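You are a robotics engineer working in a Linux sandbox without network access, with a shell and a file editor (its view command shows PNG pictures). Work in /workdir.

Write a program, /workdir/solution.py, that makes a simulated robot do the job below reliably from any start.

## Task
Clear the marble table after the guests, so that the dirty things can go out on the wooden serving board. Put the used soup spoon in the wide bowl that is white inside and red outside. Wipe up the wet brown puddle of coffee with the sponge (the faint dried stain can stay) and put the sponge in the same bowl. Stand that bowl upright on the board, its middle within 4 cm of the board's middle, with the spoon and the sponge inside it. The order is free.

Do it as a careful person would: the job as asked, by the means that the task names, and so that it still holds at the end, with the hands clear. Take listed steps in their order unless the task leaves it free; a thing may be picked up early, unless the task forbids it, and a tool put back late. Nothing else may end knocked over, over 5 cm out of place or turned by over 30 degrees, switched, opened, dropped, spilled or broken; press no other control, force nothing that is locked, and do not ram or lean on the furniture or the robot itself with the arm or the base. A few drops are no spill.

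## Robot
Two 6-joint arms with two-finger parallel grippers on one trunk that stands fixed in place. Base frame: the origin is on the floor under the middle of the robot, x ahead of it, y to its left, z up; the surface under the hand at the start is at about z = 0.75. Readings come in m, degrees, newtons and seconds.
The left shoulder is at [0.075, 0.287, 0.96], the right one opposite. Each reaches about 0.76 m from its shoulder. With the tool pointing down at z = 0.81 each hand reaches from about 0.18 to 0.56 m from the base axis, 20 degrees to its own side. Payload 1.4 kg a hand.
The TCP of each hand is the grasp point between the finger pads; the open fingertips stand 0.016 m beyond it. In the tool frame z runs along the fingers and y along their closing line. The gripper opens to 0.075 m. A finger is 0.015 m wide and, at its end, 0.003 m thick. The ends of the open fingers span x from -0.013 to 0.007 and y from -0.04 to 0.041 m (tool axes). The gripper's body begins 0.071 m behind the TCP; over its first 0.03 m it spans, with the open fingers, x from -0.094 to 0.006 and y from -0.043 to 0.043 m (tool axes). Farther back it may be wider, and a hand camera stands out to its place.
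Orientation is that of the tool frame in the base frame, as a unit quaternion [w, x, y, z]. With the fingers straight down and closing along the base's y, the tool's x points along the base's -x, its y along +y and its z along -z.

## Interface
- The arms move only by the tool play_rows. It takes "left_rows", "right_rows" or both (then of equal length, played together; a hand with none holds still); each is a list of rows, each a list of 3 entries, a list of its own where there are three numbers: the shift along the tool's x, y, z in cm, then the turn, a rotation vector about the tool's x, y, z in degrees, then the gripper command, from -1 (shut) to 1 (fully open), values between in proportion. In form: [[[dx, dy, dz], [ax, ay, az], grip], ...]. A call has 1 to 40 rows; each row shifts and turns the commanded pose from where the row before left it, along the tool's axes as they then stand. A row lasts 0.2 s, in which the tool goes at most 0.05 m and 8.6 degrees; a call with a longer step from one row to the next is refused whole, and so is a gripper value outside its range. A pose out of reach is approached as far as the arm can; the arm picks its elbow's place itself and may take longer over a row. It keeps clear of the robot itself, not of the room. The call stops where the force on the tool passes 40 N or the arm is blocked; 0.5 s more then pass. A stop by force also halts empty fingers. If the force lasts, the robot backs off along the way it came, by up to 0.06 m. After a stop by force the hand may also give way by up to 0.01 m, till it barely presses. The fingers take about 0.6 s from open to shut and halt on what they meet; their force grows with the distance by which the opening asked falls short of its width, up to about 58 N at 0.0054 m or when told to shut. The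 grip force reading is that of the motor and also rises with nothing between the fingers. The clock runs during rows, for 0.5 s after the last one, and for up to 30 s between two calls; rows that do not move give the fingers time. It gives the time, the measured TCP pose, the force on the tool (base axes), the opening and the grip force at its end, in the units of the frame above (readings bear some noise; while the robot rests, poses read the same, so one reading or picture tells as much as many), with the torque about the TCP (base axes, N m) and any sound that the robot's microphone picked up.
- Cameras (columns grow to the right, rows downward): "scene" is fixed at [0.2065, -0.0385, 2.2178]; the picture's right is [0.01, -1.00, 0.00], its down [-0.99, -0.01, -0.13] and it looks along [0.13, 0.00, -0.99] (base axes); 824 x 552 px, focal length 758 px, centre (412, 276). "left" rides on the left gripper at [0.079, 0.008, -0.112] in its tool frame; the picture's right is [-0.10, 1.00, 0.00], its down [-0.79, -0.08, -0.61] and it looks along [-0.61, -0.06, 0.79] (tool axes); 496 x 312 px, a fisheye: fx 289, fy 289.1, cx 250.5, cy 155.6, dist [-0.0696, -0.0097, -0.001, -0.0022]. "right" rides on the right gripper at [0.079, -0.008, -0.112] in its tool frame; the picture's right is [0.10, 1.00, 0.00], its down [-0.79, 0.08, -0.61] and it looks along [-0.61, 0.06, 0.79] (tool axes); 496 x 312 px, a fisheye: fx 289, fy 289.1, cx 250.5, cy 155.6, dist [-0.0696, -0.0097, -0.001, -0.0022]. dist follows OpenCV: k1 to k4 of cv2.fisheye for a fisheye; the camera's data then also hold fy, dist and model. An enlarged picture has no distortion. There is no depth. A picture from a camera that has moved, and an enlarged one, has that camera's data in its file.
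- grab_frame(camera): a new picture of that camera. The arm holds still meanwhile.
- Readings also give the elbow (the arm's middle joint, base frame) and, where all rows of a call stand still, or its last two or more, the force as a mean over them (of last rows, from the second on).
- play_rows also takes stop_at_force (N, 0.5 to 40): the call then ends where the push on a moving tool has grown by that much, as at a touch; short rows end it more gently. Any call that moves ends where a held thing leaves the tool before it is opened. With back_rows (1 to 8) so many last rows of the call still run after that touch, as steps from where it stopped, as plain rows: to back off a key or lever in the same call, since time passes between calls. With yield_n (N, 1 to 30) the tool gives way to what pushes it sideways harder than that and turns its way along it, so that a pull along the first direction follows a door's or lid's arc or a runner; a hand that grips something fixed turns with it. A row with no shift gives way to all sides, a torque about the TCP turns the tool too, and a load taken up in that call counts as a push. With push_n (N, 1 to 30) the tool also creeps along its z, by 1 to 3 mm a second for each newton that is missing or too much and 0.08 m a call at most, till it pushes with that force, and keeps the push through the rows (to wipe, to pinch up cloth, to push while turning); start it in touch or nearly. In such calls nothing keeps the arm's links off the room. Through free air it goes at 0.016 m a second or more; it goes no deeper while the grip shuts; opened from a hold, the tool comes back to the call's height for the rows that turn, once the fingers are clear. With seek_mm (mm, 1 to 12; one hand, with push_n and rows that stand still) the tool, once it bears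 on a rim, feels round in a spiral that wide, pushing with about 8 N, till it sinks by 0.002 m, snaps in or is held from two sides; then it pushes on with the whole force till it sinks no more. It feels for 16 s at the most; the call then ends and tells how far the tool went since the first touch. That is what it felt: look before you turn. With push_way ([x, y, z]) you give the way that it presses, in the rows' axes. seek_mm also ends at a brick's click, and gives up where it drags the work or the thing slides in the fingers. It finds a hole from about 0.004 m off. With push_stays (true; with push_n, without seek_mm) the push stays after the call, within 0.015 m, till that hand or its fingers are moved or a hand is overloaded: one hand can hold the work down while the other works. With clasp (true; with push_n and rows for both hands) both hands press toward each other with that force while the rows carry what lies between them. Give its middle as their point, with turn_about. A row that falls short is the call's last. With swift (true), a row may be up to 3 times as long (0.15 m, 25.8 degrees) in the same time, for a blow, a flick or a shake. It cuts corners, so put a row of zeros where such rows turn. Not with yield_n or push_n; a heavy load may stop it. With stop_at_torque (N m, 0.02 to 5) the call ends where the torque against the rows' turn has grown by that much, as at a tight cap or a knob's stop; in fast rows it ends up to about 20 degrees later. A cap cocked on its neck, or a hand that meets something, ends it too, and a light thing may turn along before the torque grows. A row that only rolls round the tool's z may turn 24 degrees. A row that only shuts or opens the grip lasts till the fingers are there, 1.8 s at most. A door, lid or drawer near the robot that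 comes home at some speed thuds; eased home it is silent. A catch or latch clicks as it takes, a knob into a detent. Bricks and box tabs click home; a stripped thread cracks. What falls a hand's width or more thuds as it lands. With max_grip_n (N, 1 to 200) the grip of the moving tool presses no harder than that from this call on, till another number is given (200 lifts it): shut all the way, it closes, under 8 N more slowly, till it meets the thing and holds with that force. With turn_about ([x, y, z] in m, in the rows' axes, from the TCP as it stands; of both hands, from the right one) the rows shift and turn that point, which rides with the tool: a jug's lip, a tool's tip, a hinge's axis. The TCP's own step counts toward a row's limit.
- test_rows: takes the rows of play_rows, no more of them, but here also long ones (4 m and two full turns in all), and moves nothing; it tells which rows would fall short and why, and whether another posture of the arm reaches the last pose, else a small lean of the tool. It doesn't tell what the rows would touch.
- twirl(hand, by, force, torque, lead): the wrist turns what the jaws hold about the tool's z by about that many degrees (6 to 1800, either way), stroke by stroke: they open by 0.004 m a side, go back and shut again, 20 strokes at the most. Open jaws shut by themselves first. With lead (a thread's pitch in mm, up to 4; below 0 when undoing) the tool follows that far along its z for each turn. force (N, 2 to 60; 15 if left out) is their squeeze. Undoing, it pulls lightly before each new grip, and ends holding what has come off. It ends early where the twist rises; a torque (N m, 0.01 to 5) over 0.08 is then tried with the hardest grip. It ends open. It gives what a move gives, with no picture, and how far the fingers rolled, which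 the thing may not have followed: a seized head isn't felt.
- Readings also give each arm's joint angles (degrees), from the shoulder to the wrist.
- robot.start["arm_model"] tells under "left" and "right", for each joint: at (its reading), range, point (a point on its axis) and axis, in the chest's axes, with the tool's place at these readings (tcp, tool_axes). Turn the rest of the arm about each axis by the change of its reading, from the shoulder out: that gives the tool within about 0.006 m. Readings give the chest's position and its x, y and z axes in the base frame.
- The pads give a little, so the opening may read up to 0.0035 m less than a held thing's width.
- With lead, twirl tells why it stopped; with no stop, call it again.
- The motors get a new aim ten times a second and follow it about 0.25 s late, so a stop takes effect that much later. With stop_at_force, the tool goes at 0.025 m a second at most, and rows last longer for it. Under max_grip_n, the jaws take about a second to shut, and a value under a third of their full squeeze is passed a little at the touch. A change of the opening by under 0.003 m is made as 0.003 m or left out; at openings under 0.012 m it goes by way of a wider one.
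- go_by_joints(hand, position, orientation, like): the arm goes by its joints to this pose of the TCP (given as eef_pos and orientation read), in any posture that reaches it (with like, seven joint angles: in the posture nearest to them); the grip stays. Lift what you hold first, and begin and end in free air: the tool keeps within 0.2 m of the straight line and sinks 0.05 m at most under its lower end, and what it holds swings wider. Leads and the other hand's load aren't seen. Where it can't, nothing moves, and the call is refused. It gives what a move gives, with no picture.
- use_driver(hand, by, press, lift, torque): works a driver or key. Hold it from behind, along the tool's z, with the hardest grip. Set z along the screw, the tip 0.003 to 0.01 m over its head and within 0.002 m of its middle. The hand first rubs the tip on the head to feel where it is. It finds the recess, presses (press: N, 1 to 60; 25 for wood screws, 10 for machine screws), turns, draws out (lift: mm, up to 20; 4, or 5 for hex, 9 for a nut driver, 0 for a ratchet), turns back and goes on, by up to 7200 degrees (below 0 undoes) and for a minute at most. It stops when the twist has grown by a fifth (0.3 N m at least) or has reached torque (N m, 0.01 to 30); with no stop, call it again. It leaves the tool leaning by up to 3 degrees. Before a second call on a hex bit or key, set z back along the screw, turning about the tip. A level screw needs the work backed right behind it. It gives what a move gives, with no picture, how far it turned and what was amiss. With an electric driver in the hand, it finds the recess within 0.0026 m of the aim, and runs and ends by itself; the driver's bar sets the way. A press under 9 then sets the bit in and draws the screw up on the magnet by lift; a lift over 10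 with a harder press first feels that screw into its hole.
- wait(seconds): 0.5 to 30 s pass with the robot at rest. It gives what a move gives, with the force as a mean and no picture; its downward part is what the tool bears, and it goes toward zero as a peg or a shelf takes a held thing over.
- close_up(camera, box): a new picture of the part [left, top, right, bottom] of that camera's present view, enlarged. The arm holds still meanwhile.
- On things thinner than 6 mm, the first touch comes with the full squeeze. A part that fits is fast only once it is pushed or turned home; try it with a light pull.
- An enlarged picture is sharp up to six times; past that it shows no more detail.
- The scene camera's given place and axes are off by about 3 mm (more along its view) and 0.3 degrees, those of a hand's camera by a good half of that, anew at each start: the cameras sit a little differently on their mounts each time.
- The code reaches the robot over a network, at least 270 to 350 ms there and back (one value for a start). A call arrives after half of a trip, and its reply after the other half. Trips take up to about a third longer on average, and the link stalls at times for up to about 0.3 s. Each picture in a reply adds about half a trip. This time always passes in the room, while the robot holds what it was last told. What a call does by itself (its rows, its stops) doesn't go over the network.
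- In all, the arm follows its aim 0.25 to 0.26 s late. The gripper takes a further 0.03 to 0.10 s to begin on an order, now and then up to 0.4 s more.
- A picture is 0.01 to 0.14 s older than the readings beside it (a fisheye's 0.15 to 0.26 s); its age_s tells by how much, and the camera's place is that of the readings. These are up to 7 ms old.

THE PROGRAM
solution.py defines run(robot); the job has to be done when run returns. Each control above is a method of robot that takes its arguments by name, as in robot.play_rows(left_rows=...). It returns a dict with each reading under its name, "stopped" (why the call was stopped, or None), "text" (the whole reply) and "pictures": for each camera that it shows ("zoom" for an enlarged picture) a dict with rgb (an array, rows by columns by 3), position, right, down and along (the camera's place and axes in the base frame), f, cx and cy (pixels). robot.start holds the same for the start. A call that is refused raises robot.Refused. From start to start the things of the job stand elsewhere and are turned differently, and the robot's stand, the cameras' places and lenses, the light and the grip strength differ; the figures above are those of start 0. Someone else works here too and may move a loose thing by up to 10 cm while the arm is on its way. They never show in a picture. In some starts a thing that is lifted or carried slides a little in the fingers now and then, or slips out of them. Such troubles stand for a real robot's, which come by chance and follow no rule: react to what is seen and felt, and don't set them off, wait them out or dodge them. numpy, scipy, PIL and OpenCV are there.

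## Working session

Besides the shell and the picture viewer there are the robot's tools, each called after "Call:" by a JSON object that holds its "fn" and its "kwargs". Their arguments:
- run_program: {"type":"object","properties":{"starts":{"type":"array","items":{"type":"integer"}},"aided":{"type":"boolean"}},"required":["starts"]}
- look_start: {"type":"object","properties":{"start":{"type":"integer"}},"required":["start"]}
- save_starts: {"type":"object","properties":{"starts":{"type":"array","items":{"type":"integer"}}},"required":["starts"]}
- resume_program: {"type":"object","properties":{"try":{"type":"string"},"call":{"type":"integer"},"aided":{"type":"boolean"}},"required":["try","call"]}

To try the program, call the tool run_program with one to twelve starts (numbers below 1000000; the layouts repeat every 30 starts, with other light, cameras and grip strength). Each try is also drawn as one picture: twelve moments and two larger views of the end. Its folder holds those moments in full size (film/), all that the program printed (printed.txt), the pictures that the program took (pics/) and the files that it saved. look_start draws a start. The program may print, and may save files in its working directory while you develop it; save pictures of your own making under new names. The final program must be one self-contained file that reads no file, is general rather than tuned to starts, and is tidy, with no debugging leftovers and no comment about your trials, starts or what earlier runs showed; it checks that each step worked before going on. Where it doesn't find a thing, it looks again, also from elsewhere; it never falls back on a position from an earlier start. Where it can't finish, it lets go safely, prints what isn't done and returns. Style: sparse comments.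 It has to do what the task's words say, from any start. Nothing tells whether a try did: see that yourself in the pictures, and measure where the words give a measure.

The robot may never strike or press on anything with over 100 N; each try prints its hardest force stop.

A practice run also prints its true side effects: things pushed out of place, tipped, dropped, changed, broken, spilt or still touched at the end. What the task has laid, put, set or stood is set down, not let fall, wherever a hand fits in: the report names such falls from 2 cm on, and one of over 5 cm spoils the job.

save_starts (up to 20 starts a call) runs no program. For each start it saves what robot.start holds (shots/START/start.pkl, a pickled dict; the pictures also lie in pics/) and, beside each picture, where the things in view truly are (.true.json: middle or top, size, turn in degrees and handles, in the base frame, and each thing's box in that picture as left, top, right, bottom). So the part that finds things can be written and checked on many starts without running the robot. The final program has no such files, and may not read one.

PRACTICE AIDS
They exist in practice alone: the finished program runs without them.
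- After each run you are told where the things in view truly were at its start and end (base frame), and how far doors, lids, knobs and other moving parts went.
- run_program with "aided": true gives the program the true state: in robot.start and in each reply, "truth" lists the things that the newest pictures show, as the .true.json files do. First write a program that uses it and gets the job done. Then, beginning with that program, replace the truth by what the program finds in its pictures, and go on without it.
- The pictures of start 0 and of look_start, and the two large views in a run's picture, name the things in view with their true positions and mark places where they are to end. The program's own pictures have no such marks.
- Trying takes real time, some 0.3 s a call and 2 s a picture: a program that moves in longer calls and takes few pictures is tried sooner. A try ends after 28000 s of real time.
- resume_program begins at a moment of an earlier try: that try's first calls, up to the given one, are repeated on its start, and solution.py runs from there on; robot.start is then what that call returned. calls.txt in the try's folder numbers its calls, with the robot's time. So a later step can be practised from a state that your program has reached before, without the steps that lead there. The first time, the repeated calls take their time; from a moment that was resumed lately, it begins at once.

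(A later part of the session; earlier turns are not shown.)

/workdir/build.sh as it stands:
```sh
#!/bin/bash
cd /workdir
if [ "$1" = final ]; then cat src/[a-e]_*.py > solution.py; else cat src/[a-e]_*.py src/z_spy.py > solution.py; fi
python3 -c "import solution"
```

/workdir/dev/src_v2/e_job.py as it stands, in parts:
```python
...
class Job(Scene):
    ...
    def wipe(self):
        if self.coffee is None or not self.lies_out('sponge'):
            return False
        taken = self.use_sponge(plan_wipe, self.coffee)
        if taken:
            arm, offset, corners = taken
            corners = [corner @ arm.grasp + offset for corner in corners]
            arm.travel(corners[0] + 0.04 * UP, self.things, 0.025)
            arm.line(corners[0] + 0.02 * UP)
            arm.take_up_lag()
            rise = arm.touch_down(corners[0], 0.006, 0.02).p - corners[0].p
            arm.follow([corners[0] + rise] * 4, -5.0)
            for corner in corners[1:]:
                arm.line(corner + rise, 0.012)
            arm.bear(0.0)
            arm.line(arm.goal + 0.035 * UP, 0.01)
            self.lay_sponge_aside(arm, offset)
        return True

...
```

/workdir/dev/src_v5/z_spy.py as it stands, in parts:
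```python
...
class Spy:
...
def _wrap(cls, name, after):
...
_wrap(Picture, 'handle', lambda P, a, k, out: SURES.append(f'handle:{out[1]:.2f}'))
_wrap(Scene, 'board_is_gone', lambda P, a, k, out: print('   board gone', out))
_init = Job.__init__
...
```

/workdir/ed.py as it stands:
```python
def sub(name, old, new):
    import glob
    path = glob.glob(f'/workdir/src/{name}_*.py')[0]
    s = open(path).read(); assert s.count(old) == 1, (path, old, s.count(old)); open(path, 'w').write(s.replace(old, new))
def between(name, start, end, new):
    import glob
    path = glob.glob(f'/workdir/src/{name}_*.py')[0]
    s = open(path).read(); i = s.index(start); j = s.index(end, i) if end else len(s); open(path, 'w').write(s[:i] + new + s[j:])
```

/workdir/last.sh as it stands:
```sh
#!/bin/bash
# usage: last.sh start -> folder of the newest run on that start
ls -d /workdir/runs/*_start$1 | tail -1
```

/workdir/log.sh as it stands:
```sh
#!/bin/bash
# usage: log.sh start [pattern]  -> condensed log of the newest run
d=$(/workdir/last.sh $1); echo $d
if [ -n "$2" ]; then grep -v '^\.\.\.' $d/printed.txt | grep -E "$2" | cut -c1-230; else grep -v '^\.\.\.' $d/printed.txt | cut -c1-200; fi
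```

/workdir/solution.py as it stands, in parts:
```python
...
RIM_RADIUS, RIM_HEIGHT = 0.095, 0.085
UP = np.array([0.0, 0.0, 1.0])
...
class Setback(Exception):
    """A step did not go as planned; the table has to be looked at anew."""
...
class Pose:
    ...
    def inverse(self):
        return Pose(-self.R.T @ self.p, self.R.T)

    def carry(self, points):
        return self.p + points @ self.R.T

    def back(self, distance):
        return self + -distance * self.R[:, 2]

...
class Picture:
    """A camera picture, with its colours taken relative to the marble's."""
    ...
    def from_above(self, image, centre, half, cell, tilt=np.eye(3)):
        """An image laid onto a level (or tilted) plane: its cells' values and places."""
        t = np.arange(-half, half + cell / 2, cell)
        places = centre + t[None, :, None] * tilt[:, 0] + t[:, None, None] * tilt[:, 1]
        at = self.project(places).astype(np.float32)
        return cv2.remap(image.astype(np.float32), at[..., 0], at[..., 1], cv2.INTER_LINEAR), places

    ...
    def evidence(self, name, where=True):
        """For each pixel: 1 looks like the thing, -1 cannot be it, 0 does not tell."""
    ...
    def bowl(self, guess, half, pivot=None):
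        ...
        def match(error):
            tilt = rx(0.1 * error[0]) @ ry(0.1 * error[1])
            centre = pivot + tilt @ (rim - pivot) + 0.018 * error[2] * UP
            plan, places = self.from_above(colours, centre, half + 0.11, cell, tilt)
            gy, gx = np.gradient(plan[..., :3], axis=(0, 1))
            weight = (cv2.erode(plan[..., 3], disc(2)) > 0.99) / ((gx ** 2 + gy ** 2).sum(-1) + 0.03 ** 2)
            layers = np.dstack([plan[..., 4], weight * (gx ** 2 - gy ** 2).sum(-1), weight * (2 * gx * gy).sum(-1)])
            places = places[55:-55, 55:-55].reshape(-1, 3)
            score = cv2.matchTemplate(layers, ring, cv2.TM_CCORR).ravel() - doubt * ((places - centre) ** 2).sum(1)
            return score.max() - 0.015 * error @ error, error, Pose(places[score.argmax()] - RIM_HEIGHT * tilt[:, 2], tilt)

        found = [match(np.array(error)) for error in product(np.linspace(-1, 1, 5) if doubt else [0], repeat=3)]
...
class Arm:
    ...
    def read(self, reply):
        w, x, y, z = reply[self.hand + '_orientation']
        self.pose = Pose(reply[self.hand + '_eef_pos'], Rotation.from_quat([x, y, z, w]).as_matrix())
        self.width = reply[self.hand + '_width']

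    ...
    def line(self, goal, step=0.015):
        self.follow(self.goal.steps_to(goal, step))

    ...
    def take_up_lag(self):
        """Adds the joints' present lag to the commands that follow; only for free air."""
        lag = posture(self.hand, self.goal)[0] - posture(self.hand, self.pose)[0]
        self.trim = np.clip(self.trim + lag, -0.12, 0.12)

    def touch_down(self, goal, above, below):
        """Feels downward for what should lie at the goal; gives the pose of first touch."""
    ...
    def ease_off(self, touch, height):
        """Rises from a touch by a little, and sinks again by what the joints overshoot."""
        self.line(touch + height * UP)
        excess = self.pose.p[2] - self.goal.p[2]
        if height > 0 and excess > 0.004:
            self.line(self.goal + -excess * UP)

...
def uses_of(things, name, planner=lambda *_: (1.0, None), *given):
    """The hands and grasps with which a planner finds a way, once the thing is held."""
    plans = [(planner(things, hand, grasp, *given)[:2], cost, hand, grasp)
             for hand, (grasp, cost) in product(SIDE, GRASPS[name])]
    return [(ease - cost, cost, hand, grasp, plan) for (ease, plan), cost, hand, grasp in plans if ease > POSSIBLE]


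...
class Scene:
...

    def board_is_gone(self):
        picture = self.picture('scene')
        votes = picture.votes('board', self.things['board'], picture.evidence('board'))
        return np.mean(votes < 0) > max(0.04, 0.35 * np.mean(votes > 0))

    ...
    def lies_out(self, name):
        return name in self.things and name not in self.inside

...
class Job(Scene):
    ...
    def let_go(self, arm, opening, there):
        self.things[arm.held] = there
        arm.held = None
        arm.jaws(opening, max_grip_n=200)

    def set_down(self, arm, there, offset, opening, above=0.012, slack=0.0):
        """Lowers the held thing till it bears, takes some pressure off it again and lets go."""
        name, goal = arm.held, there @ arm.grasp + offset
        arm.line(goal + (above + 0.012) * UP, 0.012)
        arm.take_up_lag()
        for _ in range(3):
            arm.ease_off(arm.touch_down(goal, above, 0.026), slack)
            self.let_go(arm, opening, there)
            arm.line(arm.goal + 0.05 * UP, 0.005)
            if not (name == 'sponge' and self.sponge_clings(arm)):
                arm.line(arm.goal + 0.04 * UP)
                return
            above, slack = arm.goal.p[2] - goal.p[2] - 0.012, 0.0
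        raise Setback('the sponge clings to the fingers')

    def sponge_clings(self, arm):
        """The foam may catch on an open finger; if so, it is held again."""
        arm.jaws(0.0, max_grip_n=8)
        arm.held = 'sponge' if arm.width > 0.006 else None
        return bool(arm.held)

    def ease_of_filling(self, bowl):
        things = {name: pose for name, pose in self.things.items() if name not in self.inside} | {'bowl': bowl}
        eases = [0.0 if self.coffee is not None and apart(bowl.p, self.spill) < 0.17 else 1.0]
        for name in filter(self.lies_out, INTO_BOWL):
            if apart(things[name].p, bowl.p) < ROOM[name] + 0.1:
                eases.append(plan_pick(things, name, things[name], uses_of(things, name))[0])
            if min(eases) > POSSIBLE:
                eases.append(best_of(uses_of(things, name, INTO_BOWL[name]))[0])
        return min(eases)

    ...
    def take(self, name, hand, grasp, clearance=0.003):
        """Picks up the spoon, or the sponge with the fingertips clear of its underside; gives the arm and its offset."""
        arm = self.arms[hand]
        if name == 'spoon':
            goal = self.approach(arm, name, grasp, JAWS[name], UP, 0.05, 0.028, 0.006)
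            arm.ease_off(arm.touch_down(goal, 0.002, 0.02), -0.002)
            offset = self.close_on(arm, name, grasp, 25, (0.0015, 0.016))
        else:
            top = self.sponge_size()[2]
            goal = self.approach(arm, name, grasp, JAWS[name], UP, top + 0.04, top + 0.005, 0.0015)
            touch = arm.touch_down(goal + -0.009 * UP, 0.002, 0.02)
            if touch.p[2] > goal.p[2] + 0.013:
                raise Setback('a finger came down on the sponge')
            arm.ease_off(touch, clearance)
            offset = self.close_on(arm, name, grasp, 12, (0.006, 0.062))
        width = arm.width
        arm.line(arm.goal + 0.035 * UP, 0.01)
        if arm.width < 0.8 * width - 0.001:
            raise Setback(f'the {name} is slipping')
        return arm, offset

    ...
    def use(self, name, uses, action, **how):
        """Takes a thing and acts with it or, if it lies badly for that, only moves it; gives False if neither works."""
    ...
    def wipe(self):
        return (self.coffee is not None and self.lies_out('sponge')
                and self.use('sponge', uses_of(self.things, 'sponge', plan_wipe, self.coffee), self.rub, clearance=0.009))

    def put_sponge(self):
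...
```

```bash
cd /workdir && cat > dev/r14.py <<'E'

def run(robot):
    job = Job(robot); arm = job.arms['right']
    def show(t):
        r=robot.grab_frame(camera='right')
        s=[t for t in r['truth'] if t['name']=='sponge'][0]
        print(t, np.round(arm.pose.p,3), arm.width, 'sponge in tool', np.round(1000*arm.pose.inverse().carry(np.array(s['centre']))).astype(int).tolist(), s['centre'], s['top_z'])
    g=arm.goal; y=g.R[:,1]
    show('start')
    arm.line(arm.goal+.05*UP,.03); show('up fast')
E
cat src/[a-e]_*.py dev/r14.py > solution.py
```

```text
(no output)
```

Call:
{"fn": "resume_program", "kwargs": {"try": "033_start104", "call": 137, "aided": true}}

```text
start 104: the program ran to its end; ended at 263 s after 3 calls; force stops 0; side effects: none; picture: runs/043_start104/film.png
truly, at the start (base frame, m): soup spoon middle [0.305, 0.029, 0.759], turned -87.0 degrees; noodle bowl middle [0.54, -0.07, 0.792], turned 180.0 degrees; sponge middle [0.553, 0.216, 0.766]; wooden serving board top [0.534, -0.349, 0.768], turned -17.0 degrees
truly, at the end (base frame, m): soup spoon middle [0.588, -0.362, 0.833], turned 144.0 degrees; noodle bowl middle [0.532, -0.336, 0.81], turned 148.0 degrees; sponge middle [0.509, -0.34, 0.821]; wooden serving board middle [0.534, -0.349, 0.759], turned -17.0 degrees
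start [ 0.528 -0.334  0.83 ] 0.075 sponge in tool [0, 7, 5] [0.521, -0.336, 0.825] 0.843
up fast [ 0.53  -0.334  0.886] 0.075 sponge in tool [0, 22, 65] [0.509, -0.34, 0.821] 0.851
```

```bash
cd /workdir && python3 - <<'E'
from ed import *
between('e',"    def set_down(","    def ease_of_filling",'''    def set_down(self, arm, there, offset, opening, above=0.012, slack=0.0):
        """Lowers the held thing till it bears, takes some pressure off it again and lets go."""
        name, goal = arm.held, there @ arm.grasp + offset
        arm.line(goal + (above + 0.012) * UP, 0.012)
        arm.take_up_lag()
        arm.ease_off(arm.touch_down(goal, above, 0.026), slack)
        self.let_go(arm, opening, there)
        if name == 'sponge':
            self.leave_sponge(arm)
        else:
            arm.line(arm.goal + 0.03 * UP, 0.004)
        arm.line(arm.goal + 0.05 * UP)

    def leave_sponge(self, arm):
        """Centres the open jaws on the sponge and rises; a fingertip that grazes it may catch under its pad."""
        low = arm.goal
        for _ in range(3):
            level = arm.pose
            area, sideways = self.sponge_in_plane(arm, level)
            low += np.clip(sideways, -0.008, 0.008) * level.R[:, 1]
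            arm.line(low, 0.004)
            arm.line(low + 0.055 * UP, 0.006)
            if self.sponge_in_plane(arm, level)[0] < 1.2 * max(area, 0.004):
                return
            arm.line(low, 0.006)
        raise Setback('the sponge clings to the fingers')

''')
sub('e','''    def board_is_gone(self):''','''    def sponge_in_plane(self, arm, level):
        """The sponge's area as seen in the plane of a tool pose, and its offset along the jaws' closing line."""
        picture = Picture(self.robot.grab_frame(camera=arm.hand)['pictures'][arm.hand])
        plan, places = picture.from_above(picture.evidence('sponge'), level.p, 0.09, 0.002, level.R)
        offsets = (places[plan > 0.5] - level.p) @ level.R[:, 1]
        return len(offsets) * 0.002 ** 2, offsets.sum() / max(len(offsets), 1)

    def board_is_gone(self):''')
sub('z',"_wrap(Scene, 'board_is_gone'","_wrap(Scene, 'sponge_in_plane', lambda P, a, k, out: print(f'   foam {out[0]*1e4:.1f} cm2 side {out[1]*1e3:.1f}'))\n_wrap(Scene, 'board_is_gone'")
E
cat > dev/r14.py <<'E'

def run(robot):
    s = Spy(robot); job = Job(s); arm = job.arms['right']
    f = job.sponge_in_plane; n = []
    def g(*a):
        out = f(*a); n.append(1)
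        return (out[0], 0.0) if len(n) == 1 else out
    job.sponge_in_plane = g
    job.leave_sponge(arm)
E
cat src/[a-e]_*.py src/z_spy.py dev/r14.py > solution.py
```

```text
(no output)
```

Call:
{"fn": "resume_program", "kwargs": {"try": "033_start104", "call": 137, "aided": true}}

```text
start 104: the program ran to its end; ended at 274 s after 9 calls; force stops 0; side effects: none; picture: runs/044_start104/film.png
truly, at the start (base frame, m): soup spoon middle [0.305, 0.029, 0.759], turned -87.0 degrees; noodle bowl middle [0.54, -0.07, 0.792], turned 180.0 degrees; sponge middle [0.553, 0.216, 0.766]; wooden serving board top [0.534, -0.349, 0.768], turned -17.0 degrees
truly, at the end (base frame, m): soup spoon middle [0.589, -0.36, 0.834], turned 144.0 degrees; noodle bowl middle [0.532, -0.336, 0.81], turned 148.0 degrees; sponge middle [0.526, -0.336, 0.823]; wooden serving board middle [0.534, -0.349, 0.759], turned -17.0 degrees
#1 pic right g spoon[588 -361 833]t42y145 bowl[532 -336 810]t0y148 sponge[521 -336 825]top0.843 board[534 -349 759]t0y-17
   foam 78.2 cm2 side 5.8
#2 262s r line<leave_sponge p[528 -334 830] err[0 0 0] rot[0.0 0.0 0.0] F[3 -0 -1] w75.0 g0 
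#3 265s r line<leave_sponge p[529 -334 889] err[1 0 4] rot[0.1 -1.0 0.0] F[-1 0 -3] w75.0 g0 
#4 pic right g sponge[522 -337 857]top0.874
   foam 110.3 cm2 side 6.6
#5 268s r line<leave_sponge p[532 -334 838] err[4 0 8] rot[0.2 -1.0 0.2] F[3 0 1] w75.0 g0 
#6 pic right g spoon[589 -360 834]t43y144 sponge[526 -336 822]top0.845
   foam 60.2 cm2 side 2.5
#7 270s r line<leave_sponge p[529 -334 834] err[3 0 4] rot[0.2 -0.7 0.0] F[1 0 -1] w75.0 g0 
#8 273s r line<leave_sponge p[528 -334 890] err[2 0 5] rot[0.2 -0.7 0.0] F[-0 1 -2] w75.0 g0 
#9 pic right g sponge[526 -336 823]top0.845
   foam 63.9 cm2 side 1.0
```

```bash
cd /workdir && python3 - <<'E'
from ed import *
sub('b','''            return score.max() - 0.015 * error @ error, error, Pose(places[score.argmax()] - RIM_HEIGHT * tilt[:, 2], tilt)
''','''            pose = Pose(places[score.argmax()], tilt).back(RIM_HEIGHT)
            return score.max() - 0.015 * error @ error, error, pose
''')
sub('e','''"""Picks up the spoon, or the sponge with the fingertips clear of its underside; gives the arm and its offset."""''','''"""Picks up the spoon, or the sponge with the fingertips clear of its underside; gives arm and offset."""''')
sub('e','''        return (self.coffee is not None and self.lies_out('sponge')
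                and self.use('sponge', uses_of(self.things, 'sponge', plan_wipe, self.coffee), self.rub, clearance=0.009))
''','''        if self.coffee is None or not self.lies_out('sponge'):
            return False
        return self.use('sponge', uses_of(self.things, 'sponge', plan_wipe, self.coffee), self.rub, clearance=0.009)
''')
E
./build.sh final; awk 'length>120{print FILENAME": "FNR": "length}' solution.py; python3 -m pyflakes solution.py 2>&1 | head; python3 - <<'E'
import re,ast
s=open('/workdir/solution.py').read()
t=ast.parse(s)
names=set()
for n in ast.walk(t):
    if isinstance(n,(ast.FunctionDef,ast.ClassDef)): names.add(n.name)
    if isinstance(n,ast.Name) and isinstance(n.ctx,ast.Store): names.add(n.id)
    if isinstance(n,ast.Attribute) and isinstance(n.ctx,ast.Store): names.add(n.attr)
    if isinstance(n,ast.arg): names.add(n.arg)
    if isinstance(n,ast.alias): names.add(n.asname or n.name)
print([n for n in names if len(re.findall(r'\b'+n+r'\b',s))<2])
E
./build.sh; ls runs | sed 's/.*start//' | sort -nu | tr '\n' ' '
```

```text
python3.13: No module named pyflakes
['run', '__matmul__', '__add__']
0 1 2 3 4 5 6 7 8 9 10 11 12 13 14 15 16 17 18 19 31 33 36 37 38 39 40 42 43 44 46 60 62 64 65 66 67 68 69 72 73 75 78 90 92 96 98 102 104 
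```

Call:
{"fn": "run_program", "kwargs": {"starts": [120,121,122,123,124,125,126,127,128,129,130,131], "aided": true}}

```text
start 120: the program ran to its end; ended at 300 s after 172 calls; force stops 0; side effects: none; picture: runs/045_start120/film.png
truly, at the start (base frame, m): soup spoon middle [0.303, 0.024, 0.759], turned -121.0 degrees; noodle bowl middle [0.596, -0.012, 0.792], turned 85.0 degrees; sponge middle [0.676, 0.177, 0.766]; wooden serving board top [0.52, -0.222, 0.768], turned 176.0 degrees; wooden serving board middle [0.52, -0.222, 0.759], turned 176.0 degrees
truly, at the end (base frame, m): soup spoon middle [0.522, -0.166, 0.832], turned -107.0 degrees; noodle bowl middle [0.521, -0.224, 0.81], turned 74.0 degrees; sponge middle [0.526, -0.233, 0.824]; wooden serving board top [0.52, -0.222, 0.768], turned 176.0 degrees
..........................................................................................................................................................................................................................................................................................................................................................................................................................................................................................................................................................................................................................................................................................................................................................................................................................................................................................................................................................................................................................................................................................................................................................................................................................................................................................................................................................................................................................................................................................................................................................................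.........................................................................................................................................................................................................................................................................................................................................................................................................................................................................................................................................................................................................................................................................................................................................................................................................................................................................................................................................................................................................................

start 121: the program ran to its end; ended at 299 s after 162 calls; force stops 0; side effects: none; picture: runs/045_start121/film.png
truly, at the start (base frame, m): soup spoon middle [0.352, 0.027, 0.759], turned -54.0 degrees; noodle bowl middle [0.628, 0.006, 0.792], turned 126.0 degrees; sponge middle [0.688, 0.264, 0.766]; wooden serving board top [0.446, -0.249, 0.768], turned 2.0 degrees; wooden serving board middle [0.446, -0.249, 0.759], turned 2.0 degrees
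truly, at the end (base frame, m): soup spoon middle [0.448, -0.302, 0.834], turned 97.0 degrees; noodle bowl middle [0.441, -0.238, 0.81], turned 113.0 degrees; sponge middle [0.447, -0.227, 0.825]; wooden serving board top [0.446, -0.249, 0.768], turned 2.0 degrees; wooden serving board middle [0.446, -0.249, 0.759], turned 2.0 degrees
............................................................................................................................................................................................................................................................................................................................................................................................................................................................................................................................................................................................................................................................................................................................................................................................................................................................................................................................................................................................................................................................................................................................................................................................................................................................................................................................................................................................................................................................................................................................................................................................................................................................................................................................................................................................................................................................................................................................................................................................................................................................................................................................................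.......................................................................................................................................................................................................................................................................................................................................................................................................................................................

start 122: the program ran to its end; ended at 343 s after 182 calls; force stops 0; side effects: none; picture: runs/045_start122/film.png
truly, at the start (base frame, m): soup spoon middle [0.313, -0.025, 0.759], turned -12.0 degrees; noodle bowl middle [0.555, 0.019, 0.792], turned 87.0 degrees; sponge middle [0.63, 0.207, 0.766]; wooden serving board top [0.528, -0.264, 0.768], turned -1.0 degrees; wooden serving board middle [0.528, -0.264, 0.759], turned -1.0 degrees
truly, at the end (base frame, m): soup spoon middle [0.58, -0.23, 0.83], turned -133.0 degrees; noodle bowl middle [0.531, -0.254, 0.81], turned 56.0 degrees; sponge middle [0.521, -0.266, 0.828]; wooden serving board top [0.528, -0.264, 0.768], turned -1.0 degrees; wooden serving board middle [0.528, -0.264, 0.759], turned -1.0 degrees
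................................................................................................................................................................................................................................................................................................................................................................................................................................................................................................................................................................................................................................................................................................................................................................................................................................................................................................................................................................................................................................................................................................................................................................................................................................................................................................................................................................................................................................................................................................................................................................................................................................................................................................................................................................................................................................................................................................................................................................................................................................................................................................................................................................................................................................................................................................................................................................................................................................................................................................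...................................................................................................

start 123: the program ran to its end; ended at 281 s after 153 calls; force stops 0; side effects: none; picture: runs/045_start123/film.png
truly, at the start (base frame, m): soup spoon middle [0.36, 0.072, 0.759], turned 55.0 degrees; noodle bowl middle [0.579, 0.045, 0.792], turned -2.0 degrees; sponge middle [0.582, 0.217, 0.766]; wooden serving board top [0.417, -0.249, 0.768], turned 18.0 degrees; wooden serving board middle [0.417, -0.249, 0.759], turned 18.0 degrees
truly, at the end (base frame, m): soup spoon middle [0.44, -0.2, 0.831], turned -105.0 degrees; noodle bowl middle [0.421, -0.251, 0.81], turned -33.0 degrees; sponge middle [0.413, -0.259, 0.826]; wooden serving board top [0.417, -0.249, 0.768], turned 18.0 degrees; wooden serving board middle [0.417, -0.249, 0.759], turned 18.0 degrees
....................................................................................................................................................................................................................................................................................................................................................................................................................................................................................................................................................................................................................................................................................................................................................................................................................................................................................................................................................................................................................................................................................................................................................................................................................................................................................................................................................................................................................................................................................................................................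...............................................................................................................................................................................................................................................................................................................................................................................................................................................................................................................................................................................................................................................................................................................................................................................................................................................................................................................................................................................................................................................................

start 124: the program ran to its end; ended at 291 s after 160 calls; force stops 0; side effects: none; picture: runs/045_start124/film.png
truly, at the start (base frame, m): soup spoon middle [0.292, 0.008, 0.759], turned -93.0 degrees; noodle bowl middle [0.613, -0.009, 0.792], turned 179.0 degrees; sponge middle [0.653, 0.259, 0.766]; wooden serving board top [0.522, -0.304, 0.768], turned 19.0 degrees; wooden serving board middle [0.522, -0.304, 0.759], turned 19.0 degrees
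truly, at the end (base frame, m): soup spoon middle [0.575, -0.285, 0.831], turned -164.0 degrees; noodle bowl middle [0.524, -0.298, 0.81], turned 147.0 degrees; sponge middle [0.528, -0.299, 0.824]; wooden serving board top [0.522, -0.304, 0.768], turned 19.0 degrees; wooden serving board middle [0.522, -0.304, 0.759], turned 19.0 degrees
........................................................................................................................................................................................................................................................................................................................................................................................................................................................................................................................................................................................................................................................................................................................................................................................................................................................................................................................................................................................................................................................................................................................................................................................................................................................................................................................................................................................................................................................................................................................................................................................................................................................................................................................................................................................................................................................................................................................................................................................................................................................................................................................................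...........................................................................................................................................................................................................................................................................................................................................................................................................................................................

start 125: the program ran to its end; ended at 295 s after 158 calls; force stops 0; side effects: none; picture: runs/045_start125/film.png
truly, at the start (base frame, m): soup spoon middle [0.333, 0.076, 0.759], turned 97.0 degrees; noodle bowl middle [0.654, 0.026, 0.792], turned 149.0 degrees; sponge middle [0.636, 0.245, 0.766]; wooden serving board top [0.551, -0.219, 0.768], turned 8.0 degrees; wooden serving board middle [0.551, -0.219, 0.759], turned 8.0 degrees
truly, at the end (base frame, m): soup spoon middle [0.591, -0.265, 0.837], turned 124.0 degrees; noodle bowl middle [0.551, -0.206, 0.81], turned 138.0 degrees; sponge middle [0.553, -0.194, 0.818]
.........................................................................................................................................................................................................................................................................................................................................................................................................................................................................................................................................................................................................................................................................................................................................................................................................................................................................................................................................................................................................................................................................................................................................................................................................................................................................................................................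..........................................................................................................................................................................................................................................................................................................................................................................................................................................................................................................................................................................................................................................................................................................................................................................................................................................................................................................................................................................................................................................................................................................................................................................................................................................................................

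start 126: the program ran to its end; ended at 270 s after 149 calls; force stops 0; side effects: none; picture: runs/045_start126/film.png
truly, at the start (base frame, m): soup spoon middle [0.339, -0.037, 0.759], turned -57.0 degrees; noodle bowl middle [0.499, 0.083, 0.792], turned -46.0 degrees; sponge middle [0.525, 0.309, 0.766]; wooden serving board top [0.624, -0.173, 0.768], turned 43.0 degrees
truly, at the end (base frame, m): soup spoon middle [0.673, -0.163, 0.831], turned -177.0 degrees; noodle bowl middle [0.617, -0.171, 0.81], turned -74.0 degrees; sponge middle [0.619, -0.171, 0.824]
..........................................................................................................................................................................................................................................................................................................................................................................................................................................................................................................................................................................................................................................................................................................................................................................................................................................................................................................................................................................................................................................................................................................................................................................................................................................................................................................................................................................................................................................................................................................................................................................................................................................................................................................................................................................................................................................................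.........................................................................................................................................................................................................................................................................................................................................................................................................................................................................................................................................................................................................................................................................................................................................

start 127: the program ran to its end; ended at 323 s after 176 calls; force stops 0; side effects: none; picture: runs/045_start127/film.png
truly, at the start (base frame, m): soup spoon middle [0.411, 0.025, 0.759], turned 90.0 degrees; noodle bowl middle [0.553, 0.024, 0.792], turned -8.0 degrees; sponge middle [0.533, 0.215, 0.766]; wooden serving board top [0.414, -0.205, 0.768], turned 171.0 degrees; wooden serving board middle [0.414, -0.205, 0.759], turned 171.0 degrees
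truly, at the end (base frame, m): soup spoon middle [0.427, -0.264, 0.832], turned 123.0 degrees; noodle bowl middle [0.414, -0.205, 0.81], turned -30.0 degrees; sponge middle [0.407, -0.198, 0.829]; wooden serving board top [0.414, -0.205, 0.768], turned 171.0 degrees; wooden serving board middle [0.414, -0.205, 0.759], turned 171.0 degrees
.......................................................................................................................................................................................................................................................................................................................................................................................................................................................................................................................................................................................................................................................................................................................................................................................................................................................................................................................................................................................................................................................................................................................................................................................................................................................................................................................................................................................................................................................................................................................................................................................................................................................................................................................................................................................................................................................................................................................................................................................................................................................................................................................................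............................................................................................................................................................................................................................................................................................................................................................................................................................................................

start 128: the program ran to its end; ended at 308 s after 178 calls; force stops 0; side effects: none; picture: runs/045_start128/film.png
truly, at the start (base frame, m): soup spoon middle [0.398, 0.005, 0.759], turned -89.0 degrees; noodle bowl middle [0.576, -0.019, 0.792], turned 88.0 degrees; sponge middle [0.618, 0.199, 0.766]; wooden serving board top [0.52, -0.247, 0.768], turned 171.0 degrees; wooden serving board middle [0.52, -0.247, 0.759], turned 171.0 degrees
truly, at the end (base frame, m): soup spoon middle [0.534, -0.197, 0.831], turned -118.0 degrees; noodle bowl middle [0.527, -0.253, 0.81], turned 57.0 degrees; sponge middle [0.532, -0.271, 0.819]; wooden serving board top [0.52, -0.247, 0.768], turned 171.0 degrees
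................................................................................................................................................................................................................................................................................................................................................................................................................................................................................................................................................................................................................................................................................................................................................................................................................................................................................................................................................................................................................................................................................................................................................................................................................................................................................................................................................................................................................................................................................................................................................................................................................................................................................................................................................................................................................................................................................................................................................................................................................................................................................................................................................................................................................................................................................................................................................................................................................................................................................................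...................................................................................................

start 129: the program ran to its end; ended at 505 s after 276 calls; force stops 0; side effects: none; picture: runs/045_start129/film.png
truly, at the start (base frame, m): soup spoon middle [0.391, -0.006, 0.759], turned -79.0 degrees; noodle bowl middle [0.54, -0.02, 0.792], turned 180.0 degrees; sponge middle [0.654, 0.158, 0.766]; wooden serving board top [0.404, -0.256, 0.768], turned 12.0 degrees; wooden serving board middle [0.404, -0.256, 0.759], turned 12.0 degrees
truly, at the end (base frame, m): soup spoon middle [0.484, -0.297, 0.829], turned -159.0 degrees; noodle bowl middle [0.439, -0.316, 0.81], turned 124.0 degrees; sponge middle [0.421, -0.315, 0.832]; wooden serving board top [0.404, -0.256, 0.768], turned 12.0 degrees; wooden serving board middle [0.404, -0.256, 0.759], turned 12.0 degrees
..............................................................................................................................................................................................................................................................................................................................................................................................................................................................................................................................................................................................................................................................................................................................................................................................................................................................................................................................................................................................................................................................................................................................................................................................................................................................................................................................................................................................................................................................................................................................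.....................................................................................................................................................................................................................................................................................................................................................................................................................................................................................................................................................................................................................................................................................................................................................................................................................................................................................................................................................................................................................................................................

start 130: the program ran to its end; ended at 363 s after 200 calls; force stops 0; side effects: none; picture: runs/045_start130/film.png
truly, at the start (base frame, m): soup spoon middle [0.358, 0.082, 0.759], turned 44.0 degrees; noodle bowl middle [0.497, -0.087, 0.792], turned -144.0 degrees; sponge middle [0.699, -0.035, 0.766]; wooden serving board top [0.408, -0.333, 0.768], turned -33.0 degrees; wooden serving board middle [0.408, -0.333, 0.759], turned -33.0 degrees
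truly, at the end (base frame, m): soup spoon middle [0.428, -0.274, 0.833], turned -121.0 degrees; noodle bowl middle [0.409, -0.332, 0.81], turned -168.0 degrees; sponge middle [0.407, -0.34, 0.824]; wooden serving board top [0.408, -0.333, 0.768], turned -33.0 degrees; wooden serving board middle [0.408, -0.333, 0.759], turned -33.0 degrees
......................................................................................................................................................................................................................................................................................................................................................................................................................................................................................................................................................................................................................................................................................................................................................................................................................................................................................................................................................................................................................................................................................................................................................................................................................................................................................................................................................................................................................................................................................................................................................................................................................................................................................................................................................................................................................................................................................................................................................................................................................................................................................................................................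.............................................................................................................................................................................................................................................................................................................................................................................................................................................................

start 131: the program ran to its end; ended at 260 s after 146 calls; force stops 0; side effects: none; picture: runs/045_start131/film.png
truly, at the start (base frame, m): soup spoon middle [0.331, 0.029, 0.759], turned 127.0 degrees; noodle bowl middle [0.586, 0.029, 0.792], turned 41.0 degrees; sponge middle [0.606, 0.338, 0.766]; wooden serving board top [0.522, -0.252, 0.768], turned 169.0 degrees; wooden serving board middle [0.522, -0.252, 0.759], turned 169.0 degrees
truly, at the end (base frame, m): soup spoon middle [0.574, -0.231, 0.829], turned -161.0 degrees; noodle bowl middle [0.529, -0.249, 0.81], turned 11.0 degrees; sponge middle [0.515, -0.262, 0.829]
...................................................................................................................................................................................................................................................................................................................................................................................................................................................................................................................................................................................................................................................................................................................................................................................................................................................................................................................................................................................................................................................................................................................................................................................................................................................................................................................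................................................................................................................................................................................................................................................................................................................................................................................................................................................................................................................................................................................................................................................................................................................................................................................................................................................................................................................................................................................................................................................................................................................................................................................................................................................................................
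```

```bash
cd /workdir && for d in runs/045_*; do echo $d: $(grep -v '^[#=. -]' $d/printed.txt | tr '\n' ';'); done; grep -h foam runs/045_*/printed.txt | paste - - | head -40
```

```text
runs/045_start120: All done.;;
runs/045_start121: All done.;;
runs/045_start122: the right arm was stopped: stopped in row 4 (right hand): the held thing left the tool; the commanded pose is now the measured one;All done.;;
runs/045_start123: All done.;;
runs/045_start124: All done.;;
runs/045_start125: the spoon is not where it was;All done.;;
runs/045_start126: All done.;;
runs/045_start127: the bowl is not where it was;All done.;;
runs/045_start128: the bowl is not where it was;the sponge clings to the fingers;All done.;;
runs/045_start129: the bowl is not where it was;Not done: stand the bowl on the middle of the board;;
runs/045_start130: the spoon is not where it was;All done.;;
runs/045_start131: All done.;;
   foam 24.3 cm2 side -2.6	   foam 42.1 cm2 side -2.3
   foam 48.7 cm2 side -3.5	   foam 55.8 cm2 side -3.5
   foam 63.4 cm2 side 4.3	   foam 61.8 cm2 side 5.1
   foam 71.7 cm2 side 5.8	   foam 68.1 cm2 side 5.8
   foam 22.3 cm2 side -1.2	   foam 44.8 cm2 side 0.9
   foam 33.8 cm2 side -5.7	   foam 53.1 cm2 side -6.5
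   foam 38.5 cm2 side -11.1	   foam 57.8 cm2 side -7.8
   foam 67.2 cm2 side -8.7	   foam 66.3 cm2 side -13.9
   foam 26.7 cm2 side -2.3	   foam 42.1 cm2 side 1.5
   foam 74.9 cm2 side -2.0	   foam 69.2 cm2 side -5.2
   foam 50.8 cm2 side 1.5	   foam 55.2 cm2 side 0.3
   foam 31.2 cm2 side -26.0	   foam 44.3 cm2 side -22.3
   foam 25.8 cm2 side 1.6	   foam 46.4 cm2 side -0.4
   foam 22.0 cm2 side 0.1	   foam 45.7 cm2 side 1.8
   foam 52.3 cm2 side -0.0	   foam 54.6 cm2 side 0.7
   foam 32.4 cm2 side -13.6	   foam 50.6 cm2 side -7.7
   foam 40.8 cm2 side -12.7	   foam 48.9 cm2 side -3.3
   foam 48.2 cm2 side 1.2	   foam 49.6 cm2 side -1.0
   foam 73.7 cm2 side 1.5	   foam 69.7 cm2 side 4.3
   foam 22.2 cm2 side -3.5	   foam 48.2 cm2 side -3.8
   foam 23.7 cm2 side -4.0	   foam 49.2 cm2 side -2.7
   foam 23.2 cm2 side 2.1	   foam 48.8 cm2 side 2.9
   foam 42.2 cm2 side -9.6	   foam 56.5 cm2 side -2.5
   foam 41.4 cm2 side -8.6	   foam 55.5 cm2 side 4.9
   foam 35.6 cm2 side -24.3	   foam 45.8 cm2 side 0.7
   foam 46.5 cm2 side -8.1	   foam 35.6 cm2 side 1.2
   foam 58.6 cm2 side -9.5	   foam 47.7 cm2 side -11.4
   foam 23.4 cm2 side 1.2	   foam 46.2 cm2 side 0.8
   foam 23.2 cm2 side -0.4	   foam 43.8 cm2 side -1.5
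   foam 65.8 cm2 side -2.0	   foam 65.8 cm2 side -3.4
   foam 60.6 cm2 side 1.7	   foam 60.4 cm2 side 3.9
   foam 62.6 cm2 side -1.9	   foam 62.5 cm2 side -9.2
```

```bash
cd /workdir && ./log.sh 129 | grep -v 'touch_down' | head -120
```

```text
/workdir/runs/045_start129
#1 3s l travel<park p[199 450 1001] err[-1 -0 1] rot[0.5 0.5 -0.0] F[3 2 2] w75.0 g0 
#2 7s r travel<park p[199 -449 1001] err[-1 1 1] rot[-0.0 -0.4 -0.1] F[4 -4 4] w75.0 g0 
#3 pic scene survey spoon[391 -6 759]t0y-79 bowl[540 -20 792]t0y180 sponge[654 158 766]top0.782 board[404 -256 759]t0y12
#4 pic zoom look_into_bowl
#5 pic zoom survey
== survey {'bowl': ('[540 -24 750]', 0), 'board': ('[402 -263 750]', 12), 'sponge': ('[655 155 750]', 42), 'spoon': ('[391 -10 750]', -79)} in  coffee 6103 sponge 
   bowl:1.66 board:0.98 bowl:1.64 handle:0.01 sponge:0.00 edge:0.00 sponge:1.00 edge:0.94 spoon:0.85 
-- plan_bowl  ease 1.01 right 0.3s 
#6 14s r travel<approach p[417 -84 902] err[-2 1 -2] rot[0.1 0.3 0.2] F[2 0 2] w45.9 g0 
#7 pic scene bowl_is_gone
   found [540 -24 750] yaw 0 shift [0 0] sure 1.62
#8 16s r line<approach p[431 -76 877] err[-2 0 -2] rot[-0.0 0.6 0.0] F[-7 -4 2] w45.9 g0 
#9 pic right sight bowl[602 -55 792]t0y180
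   found [568 -67 745] yaw -0 shift [28 -43] sure 0.59
the bowl is not where it was
#10 20s r jaws<recover p[435 -76 879] err[1 -0 -0] rot[0.1 -0.1 -0.2] F[-6 -2 0] w75.0 g0 
#11 22s r recover<run p[406 -94 950] err[2 -0 2] rot[0.1 -0.5 -0.0] F[-2 0 -3] w75.0 g0 
#12 26s r travel<park p[200 -449 998] err[0 1 -2] rot[-0.5 0.1 -0.2] F[3 -1 0] w75.0 g0 
#13 pic scene survey
#14 pic zoom look_into_bowl
#15 pic zoom survey
== survey {'bowl': ('[602 -58 750]', 0), 'board': ('[402 -263 750]', 13), 'sponge': ('[655 155 750]', 42), 'spoon': ('[391 -10 750]', -79)} in  coffee 6095 sponge 
   bowl:1.60 board:0.98 bowl:1.56 handle:0.01 sponge:0.00 edge:0.00 sponge:1.00 edge:0.94 spoon:0.80 
-- plan_bowl  ease 0.99 right 0.3s 
#16 33s r travel<approach p[467 -84 899] err[-2 1 -4] rot[-0.2 0.4 0.2] F[2 1 3] w45.9 g0 
#17 pic scene bowl_is_gone
   found [602 -58 750] yaw 0 shift [0 0] sure 1.60
#18 35s r line<approach p[483 -79 874] err[-3 2 -5] rot[-0.2 0.4 0.3] F[-1 0 0] w45.9 g0 
#19 pic right sight
   found [605 -66 733] yaw 0 shift [3 -8] sure 0.95
#20 40s r line<approach p[505 -90 847] err[-1 -3 2] rot[0.0 -0.1 -0.2] F[-4 -1 1] w45.9 g0 
#21 pic right sight
   found [612 -64 733] yaw 0 shift [10 -6] sure 0.81
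#22 46s r line<place_bowl p[547 -76 796] err[2 1 1] rot[0.2 0.3 0.1] F[-6 -2 2] w45.9 g0 
#23 47s r jaws<close_on p[547 -77 795] err[2 -0 0] rot[-0.1 0.2 0.2] F[-5 -2 2] w10.2 g53 
#24 49s r bear<place_bowl p[549 -77 797] err[3 -0 2] rot[0.2 -0.1 0.3] F[-4 -2 -3] w10.2 g54 
#25 51s r carry_to<place_bowl p[549 -76 847] err[3 1 -0] rot[0.2 -0.3 0.3] F[5 2 -4] w10.2 g55 
#26 53s r carry_to<place_bowl p[509 -109 846] err[-3 -1 -1] rot[-0.6 0.7 -0.6] F[-1 0 -3] w10.2 g54 
#27 54s r carry_to<place_bowl p[478 -139 849] err[0 0 1] rot[-0.7 0.2 -0.4] F[2 0 -3] w10.2 g53 
#28 56s r carry_to<place_bowl p[442 -171 846] err[-3 -1 -1] rot[-0.2 0.8 -0.2] F[1 0 -3] w10.2 g55 
#29 58s r carry_to<place_bowl p[410 -202 847] err[-1 -1 -0] rot[-0.1 0.5 -0.2] F[-3 1 -2] w10.2 g54 
#30 60s r carry_to<place_bowl p[378 -232 846] err[0 0 -1] rot[-0.2 0.4 -0.3] F[-1 1 -0] w10.2 g54 
#31 62s r carry_to<place_bowl p[341 -264 846] err[-3 -1 -1] rot[-0.0 0.5 -0.3] F[-1 1 2] w10.2 g54 
#32 pic scene board_is_gone bowl[402 -266 844]t6y160
   board gone False
#33 64s r line<place_bowl p[341 -264 816] err[-3 -1 -3] rot[-0.1 0.9 -0.0] F[-1 1 -1] w10.2 g54 
#34 66s r place_bowl<run p[343 -265 812] err[-1 -2 -1] rot[-0.4 0.1 0.1] F[2 -0 0] w10.2 g53 
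#35 68s r jaws<let_go p[343 -265 812] err[-2 -2 -1] rot[-0.3 0.2 0.2] F[1 -0 -1] w46.2 g0 
#36 70s r line<place_bowl p[287 -263 896] err[-1 1 1] rot[0.1 -0.3 0.1] F[1 -0 -3] w46.2 g0 
#37 74s r travel<park p[200 -449 1000] err[-0 1 -0] rot[0.3 0.4 0.0] F[-0 3 -2] w46.2 g0 
#38 pic scene survey bowl[405 -262 810]t0y160
#39 pic zoom look_into_bowl
#40 pic zoom survey
== survey {'bowl': ('[406 -266 768]', 0), 'board': ('[426 -308 750]', 45), 'sponge': ('[655 155 750]', 42), 'spoon': ('[390 -10 750]', -79)} in  coffee 6098 sponge 
   bowl:1.55 board:0.73 bowl:1.60 handle:0.02 sponge:0.00 edge:0.00 sponge:1.00 edge:0.94 spoon:0.83 
-- plan_bowl  ease 1.01 right 0.2s 
#41 80s r travel<approach p[272 -258 923] err[1 -0 1] rot[0.5 -0.4 0.5] F[2 -0 2] w46.2 g0 
#42 pic scene bowl_is_gone
   found [404 -266 768] yaw 0 shift [-2 0] sure 1.63
#43 82s r line<approach p[288 -258 896] err[-0 0 -1] rot[0.5 0.9 0.2] F[0 -1 3] w46.2 g0 
#44 pic right sight
   found [405 -268 753] yaw 0 shift [-1 -2] sure 0.76
#45 87s r line<approach p[304 -260 863] err[-1 2 -1] rot[-0.1 -0.3 0.1] F[0 0 4] w46.2 g0 
#46 pic right sight
   found [409 -270 752] yaw 0 shift [3 -4] sure 0.84
#47 92s r line<place_bowl p[341 -267 815] err[-2 -2 0] rot[-0.4 0.3 -0.5] F[-4 1 2] w46.2 g0 
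#48 94s r jaws<close_on p[343 -267 816] err[-0 -2 1] rot[-0.6 -0.1 -0.1] F[0 -1 1] w10.5 g53 
#49 96s r bear<place_bowl p[344 -266 816] err[1 -1 1] rot[-0.5 -0.4 -0.1] F[-2 0 -1] w10.5 g54 
#50 98s r carry_to<place_bowl p[341 -266 849] err[-2 -2 0] rot[-0.4 0.0 -0.2] F[-0 -0 0] w10.5 g53 
#51 100s r carry_to<place_bowl p[357 -308 844] err[-6 -1 -5] rot[-0.1 1.2 0.1] F[-2 2 -2] w10.5 g54 
#52 pic scene board_is_gone bowl[422 -308 838]t5y156
   board gone False
#53 102s r line<place_bowl p[360 -307 818] err[-3 -0 -2] rot[0.1 0.8 0.2] F[0 0 -2] w10.5 g54 
#54 104s r place_bowl<run p[361 -307 815] err[-2 -0 -0] rot[-0.3 -0.2 0.1] F[-3 0 3] w10.5 g54 
#55 105s r jaws<let_go p[361 -307 815] err[-2 0 -0] rot[-0.3 -0.2 0.1] F[-2 0 2] w45.6 g0 
#56 108s r line<place_bowl p[305 -306 898] err[-0 1 1] rot[-0.1 -0.4 -0.3] F[2 2 -3] w45.6 g0 
#57 111s r travel<park p[201 -448 998] err[1 2 -2] rot[0.3 0.7 -0.2] F[-1 3 -2] w45.6 g0 
#58 pic scene survey bowl[427 -305 810]t0y156
#59 pic zoom look_into_bowl
#60 pic zoom survey
== survey {'bowl': ('[428 -310 768]', 0), 'board': ('[402 -263 750]', 12), 'sponge': ('[655 155 750]', 42), 'spoon': ('[390 -10 750]', -79)} in  coffee 6101 sponge 
   bowl:1.35 board:0.96 bowl:1.40 handle:0.03 sponge:0.00 edge:0.00 sponge:1.00 edge:0.94 spoon:0.84 
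-- plan_bowl  ease 1.03 right 0.3s 
#61 117s r travel<approach p[292 -300 922] err[-0 2 1] rot[-0.1 -0.2 0.3] F[1 -1 1] w45.6 g0 
#62 pic scene bowl_is_gone
   found [426 -310 768] yaw 0 shift [-2 0] sure 1.38
#63 119s r line<approach p[309 -303 894] err[-1 -1 -3] rot[0.0 0.6 -0.1] F[-1 -1 2] w45.6 g0 
#64 pic right sight
   found [428 -307 754] yaw 0 shift [-0 3] sure 0.69
#65 124s r line<approach p[326 -303 866] err[-1 -0 0] rot[0.0 0.3 0.0] F[2 -1 2] w45.6 g0 
#66 pic right sight
   found [432 -312 752] yaw 0 shift [4 -2] sure 0.70
#67 129s r line<place_bowl p[365 -305 815] err[-0 1 0] rot[0.1 -0.3 -0.1] F[-4 1 3] w45.6 g0 
#68 131s r jaws<close_on p[365 -306 814] err[-0 0 -1] rot[-0.1 -0.1 -0.1] F[-3 0 1] w10.5 g54 
#69 133s r bear<place_bowl p[366 -305 815] err[1 1 0] rot[-0.2 -0.4 0.0] F[-4 0 -4] w10.5 g54 
#70 135s r carry_to<place_bowl p[366 -304 848] err[1 2 -1] rot[-0.2 -0.3 0.2] F[-2 -0 -6] w10.5 g54 
#71 136s r carry_to<place_bowl p[352 -285 849] err[-1 -2 1] rot[0.1 0.0 -0.1] F[-3 0 -3] w10.5 g54 
#72 138s r carry_to<place_bowl p[339 -260 850] err[-0 -1 1] rot[-0.2 0.4 -0.1] F[-0 -1 -1] w10.5 g55 
#73 pic scene board_is_gone bowl[402 -263 845]t5y151
   board gone False
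#74 140s r line<place_bowl p[338 -260 817] err[-1 -1 -2] rot[-0.2 0.7 -0.2] F[0 0 1] w10.5 g54 
#75 143s r place_bowl<run p[340 -260 814] err[1 -0 -1] rot[-1.0 -0.2 0.0] F[2 -2 3] w10.5 g54 
#76 144s r jaws<let_go p[339 -259 813] err[-0 -0 -2] rot[-0.6 0.3 -0.3] F[0 0 1] w45.6 g0 
#77 146s r line<place_bowl p[282 -259 896] err[0 -0 -0] rot[0.1 -0.3 0.1] F[1 -2 -3] w45.6 g0 
#78 150s r travel<park p[200 -451 998] err[0 -1 -2] rot[0.0 0.6 -0.3] F[-1 3 -0] w45.6 g0 
#79 pic scene survey bowl[404 -259 810]t0y151
#80 pic zoom look_into_bowl
#81 pic zoom survey
== survey {'bowl': ('[406 -264 768]', 0), 'board': ('[426 -308 750]', 45), 'sponge': ('[655 155 750]', 42), 'spoon': ('[390 -10 750]', -79)} in  coffee 6101 sponge 
   bowl:1.57 board:0.74 bowl:1.63 handle:0.02 sponge:0.00 edge:0.00 sponge:1.00 edge:0.94 spoon:0.84 
-- plan_bowl  ease 1.01 right 0.3s 
#82 157s r travel<approach p[272 -255 923] err[1 1 2] rot[-0.2 0.1 0.1] F[1 -3 3] w45.6 g0 
#83 pic scene bowl_is_gone
   found [404 -264 768] yaw 0 shift [-2 0] sure 1.70
#84 159s r line<approach p[286 -255 894] err[-1 1 -3] rot[-0.3 0.8 -0.3] F[1 1 4] w45.6 g0 
#85 pic right sight
   found [406 -267 751] yaw 0 shift [-0 -3] sure 0.79
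#86 164s r line<approach p[306 -261 864] err[1 1 1] rot[0.3 -0.2 0.3] F[-1 1 3] w45.6 g0 
#87 pic right sight
```

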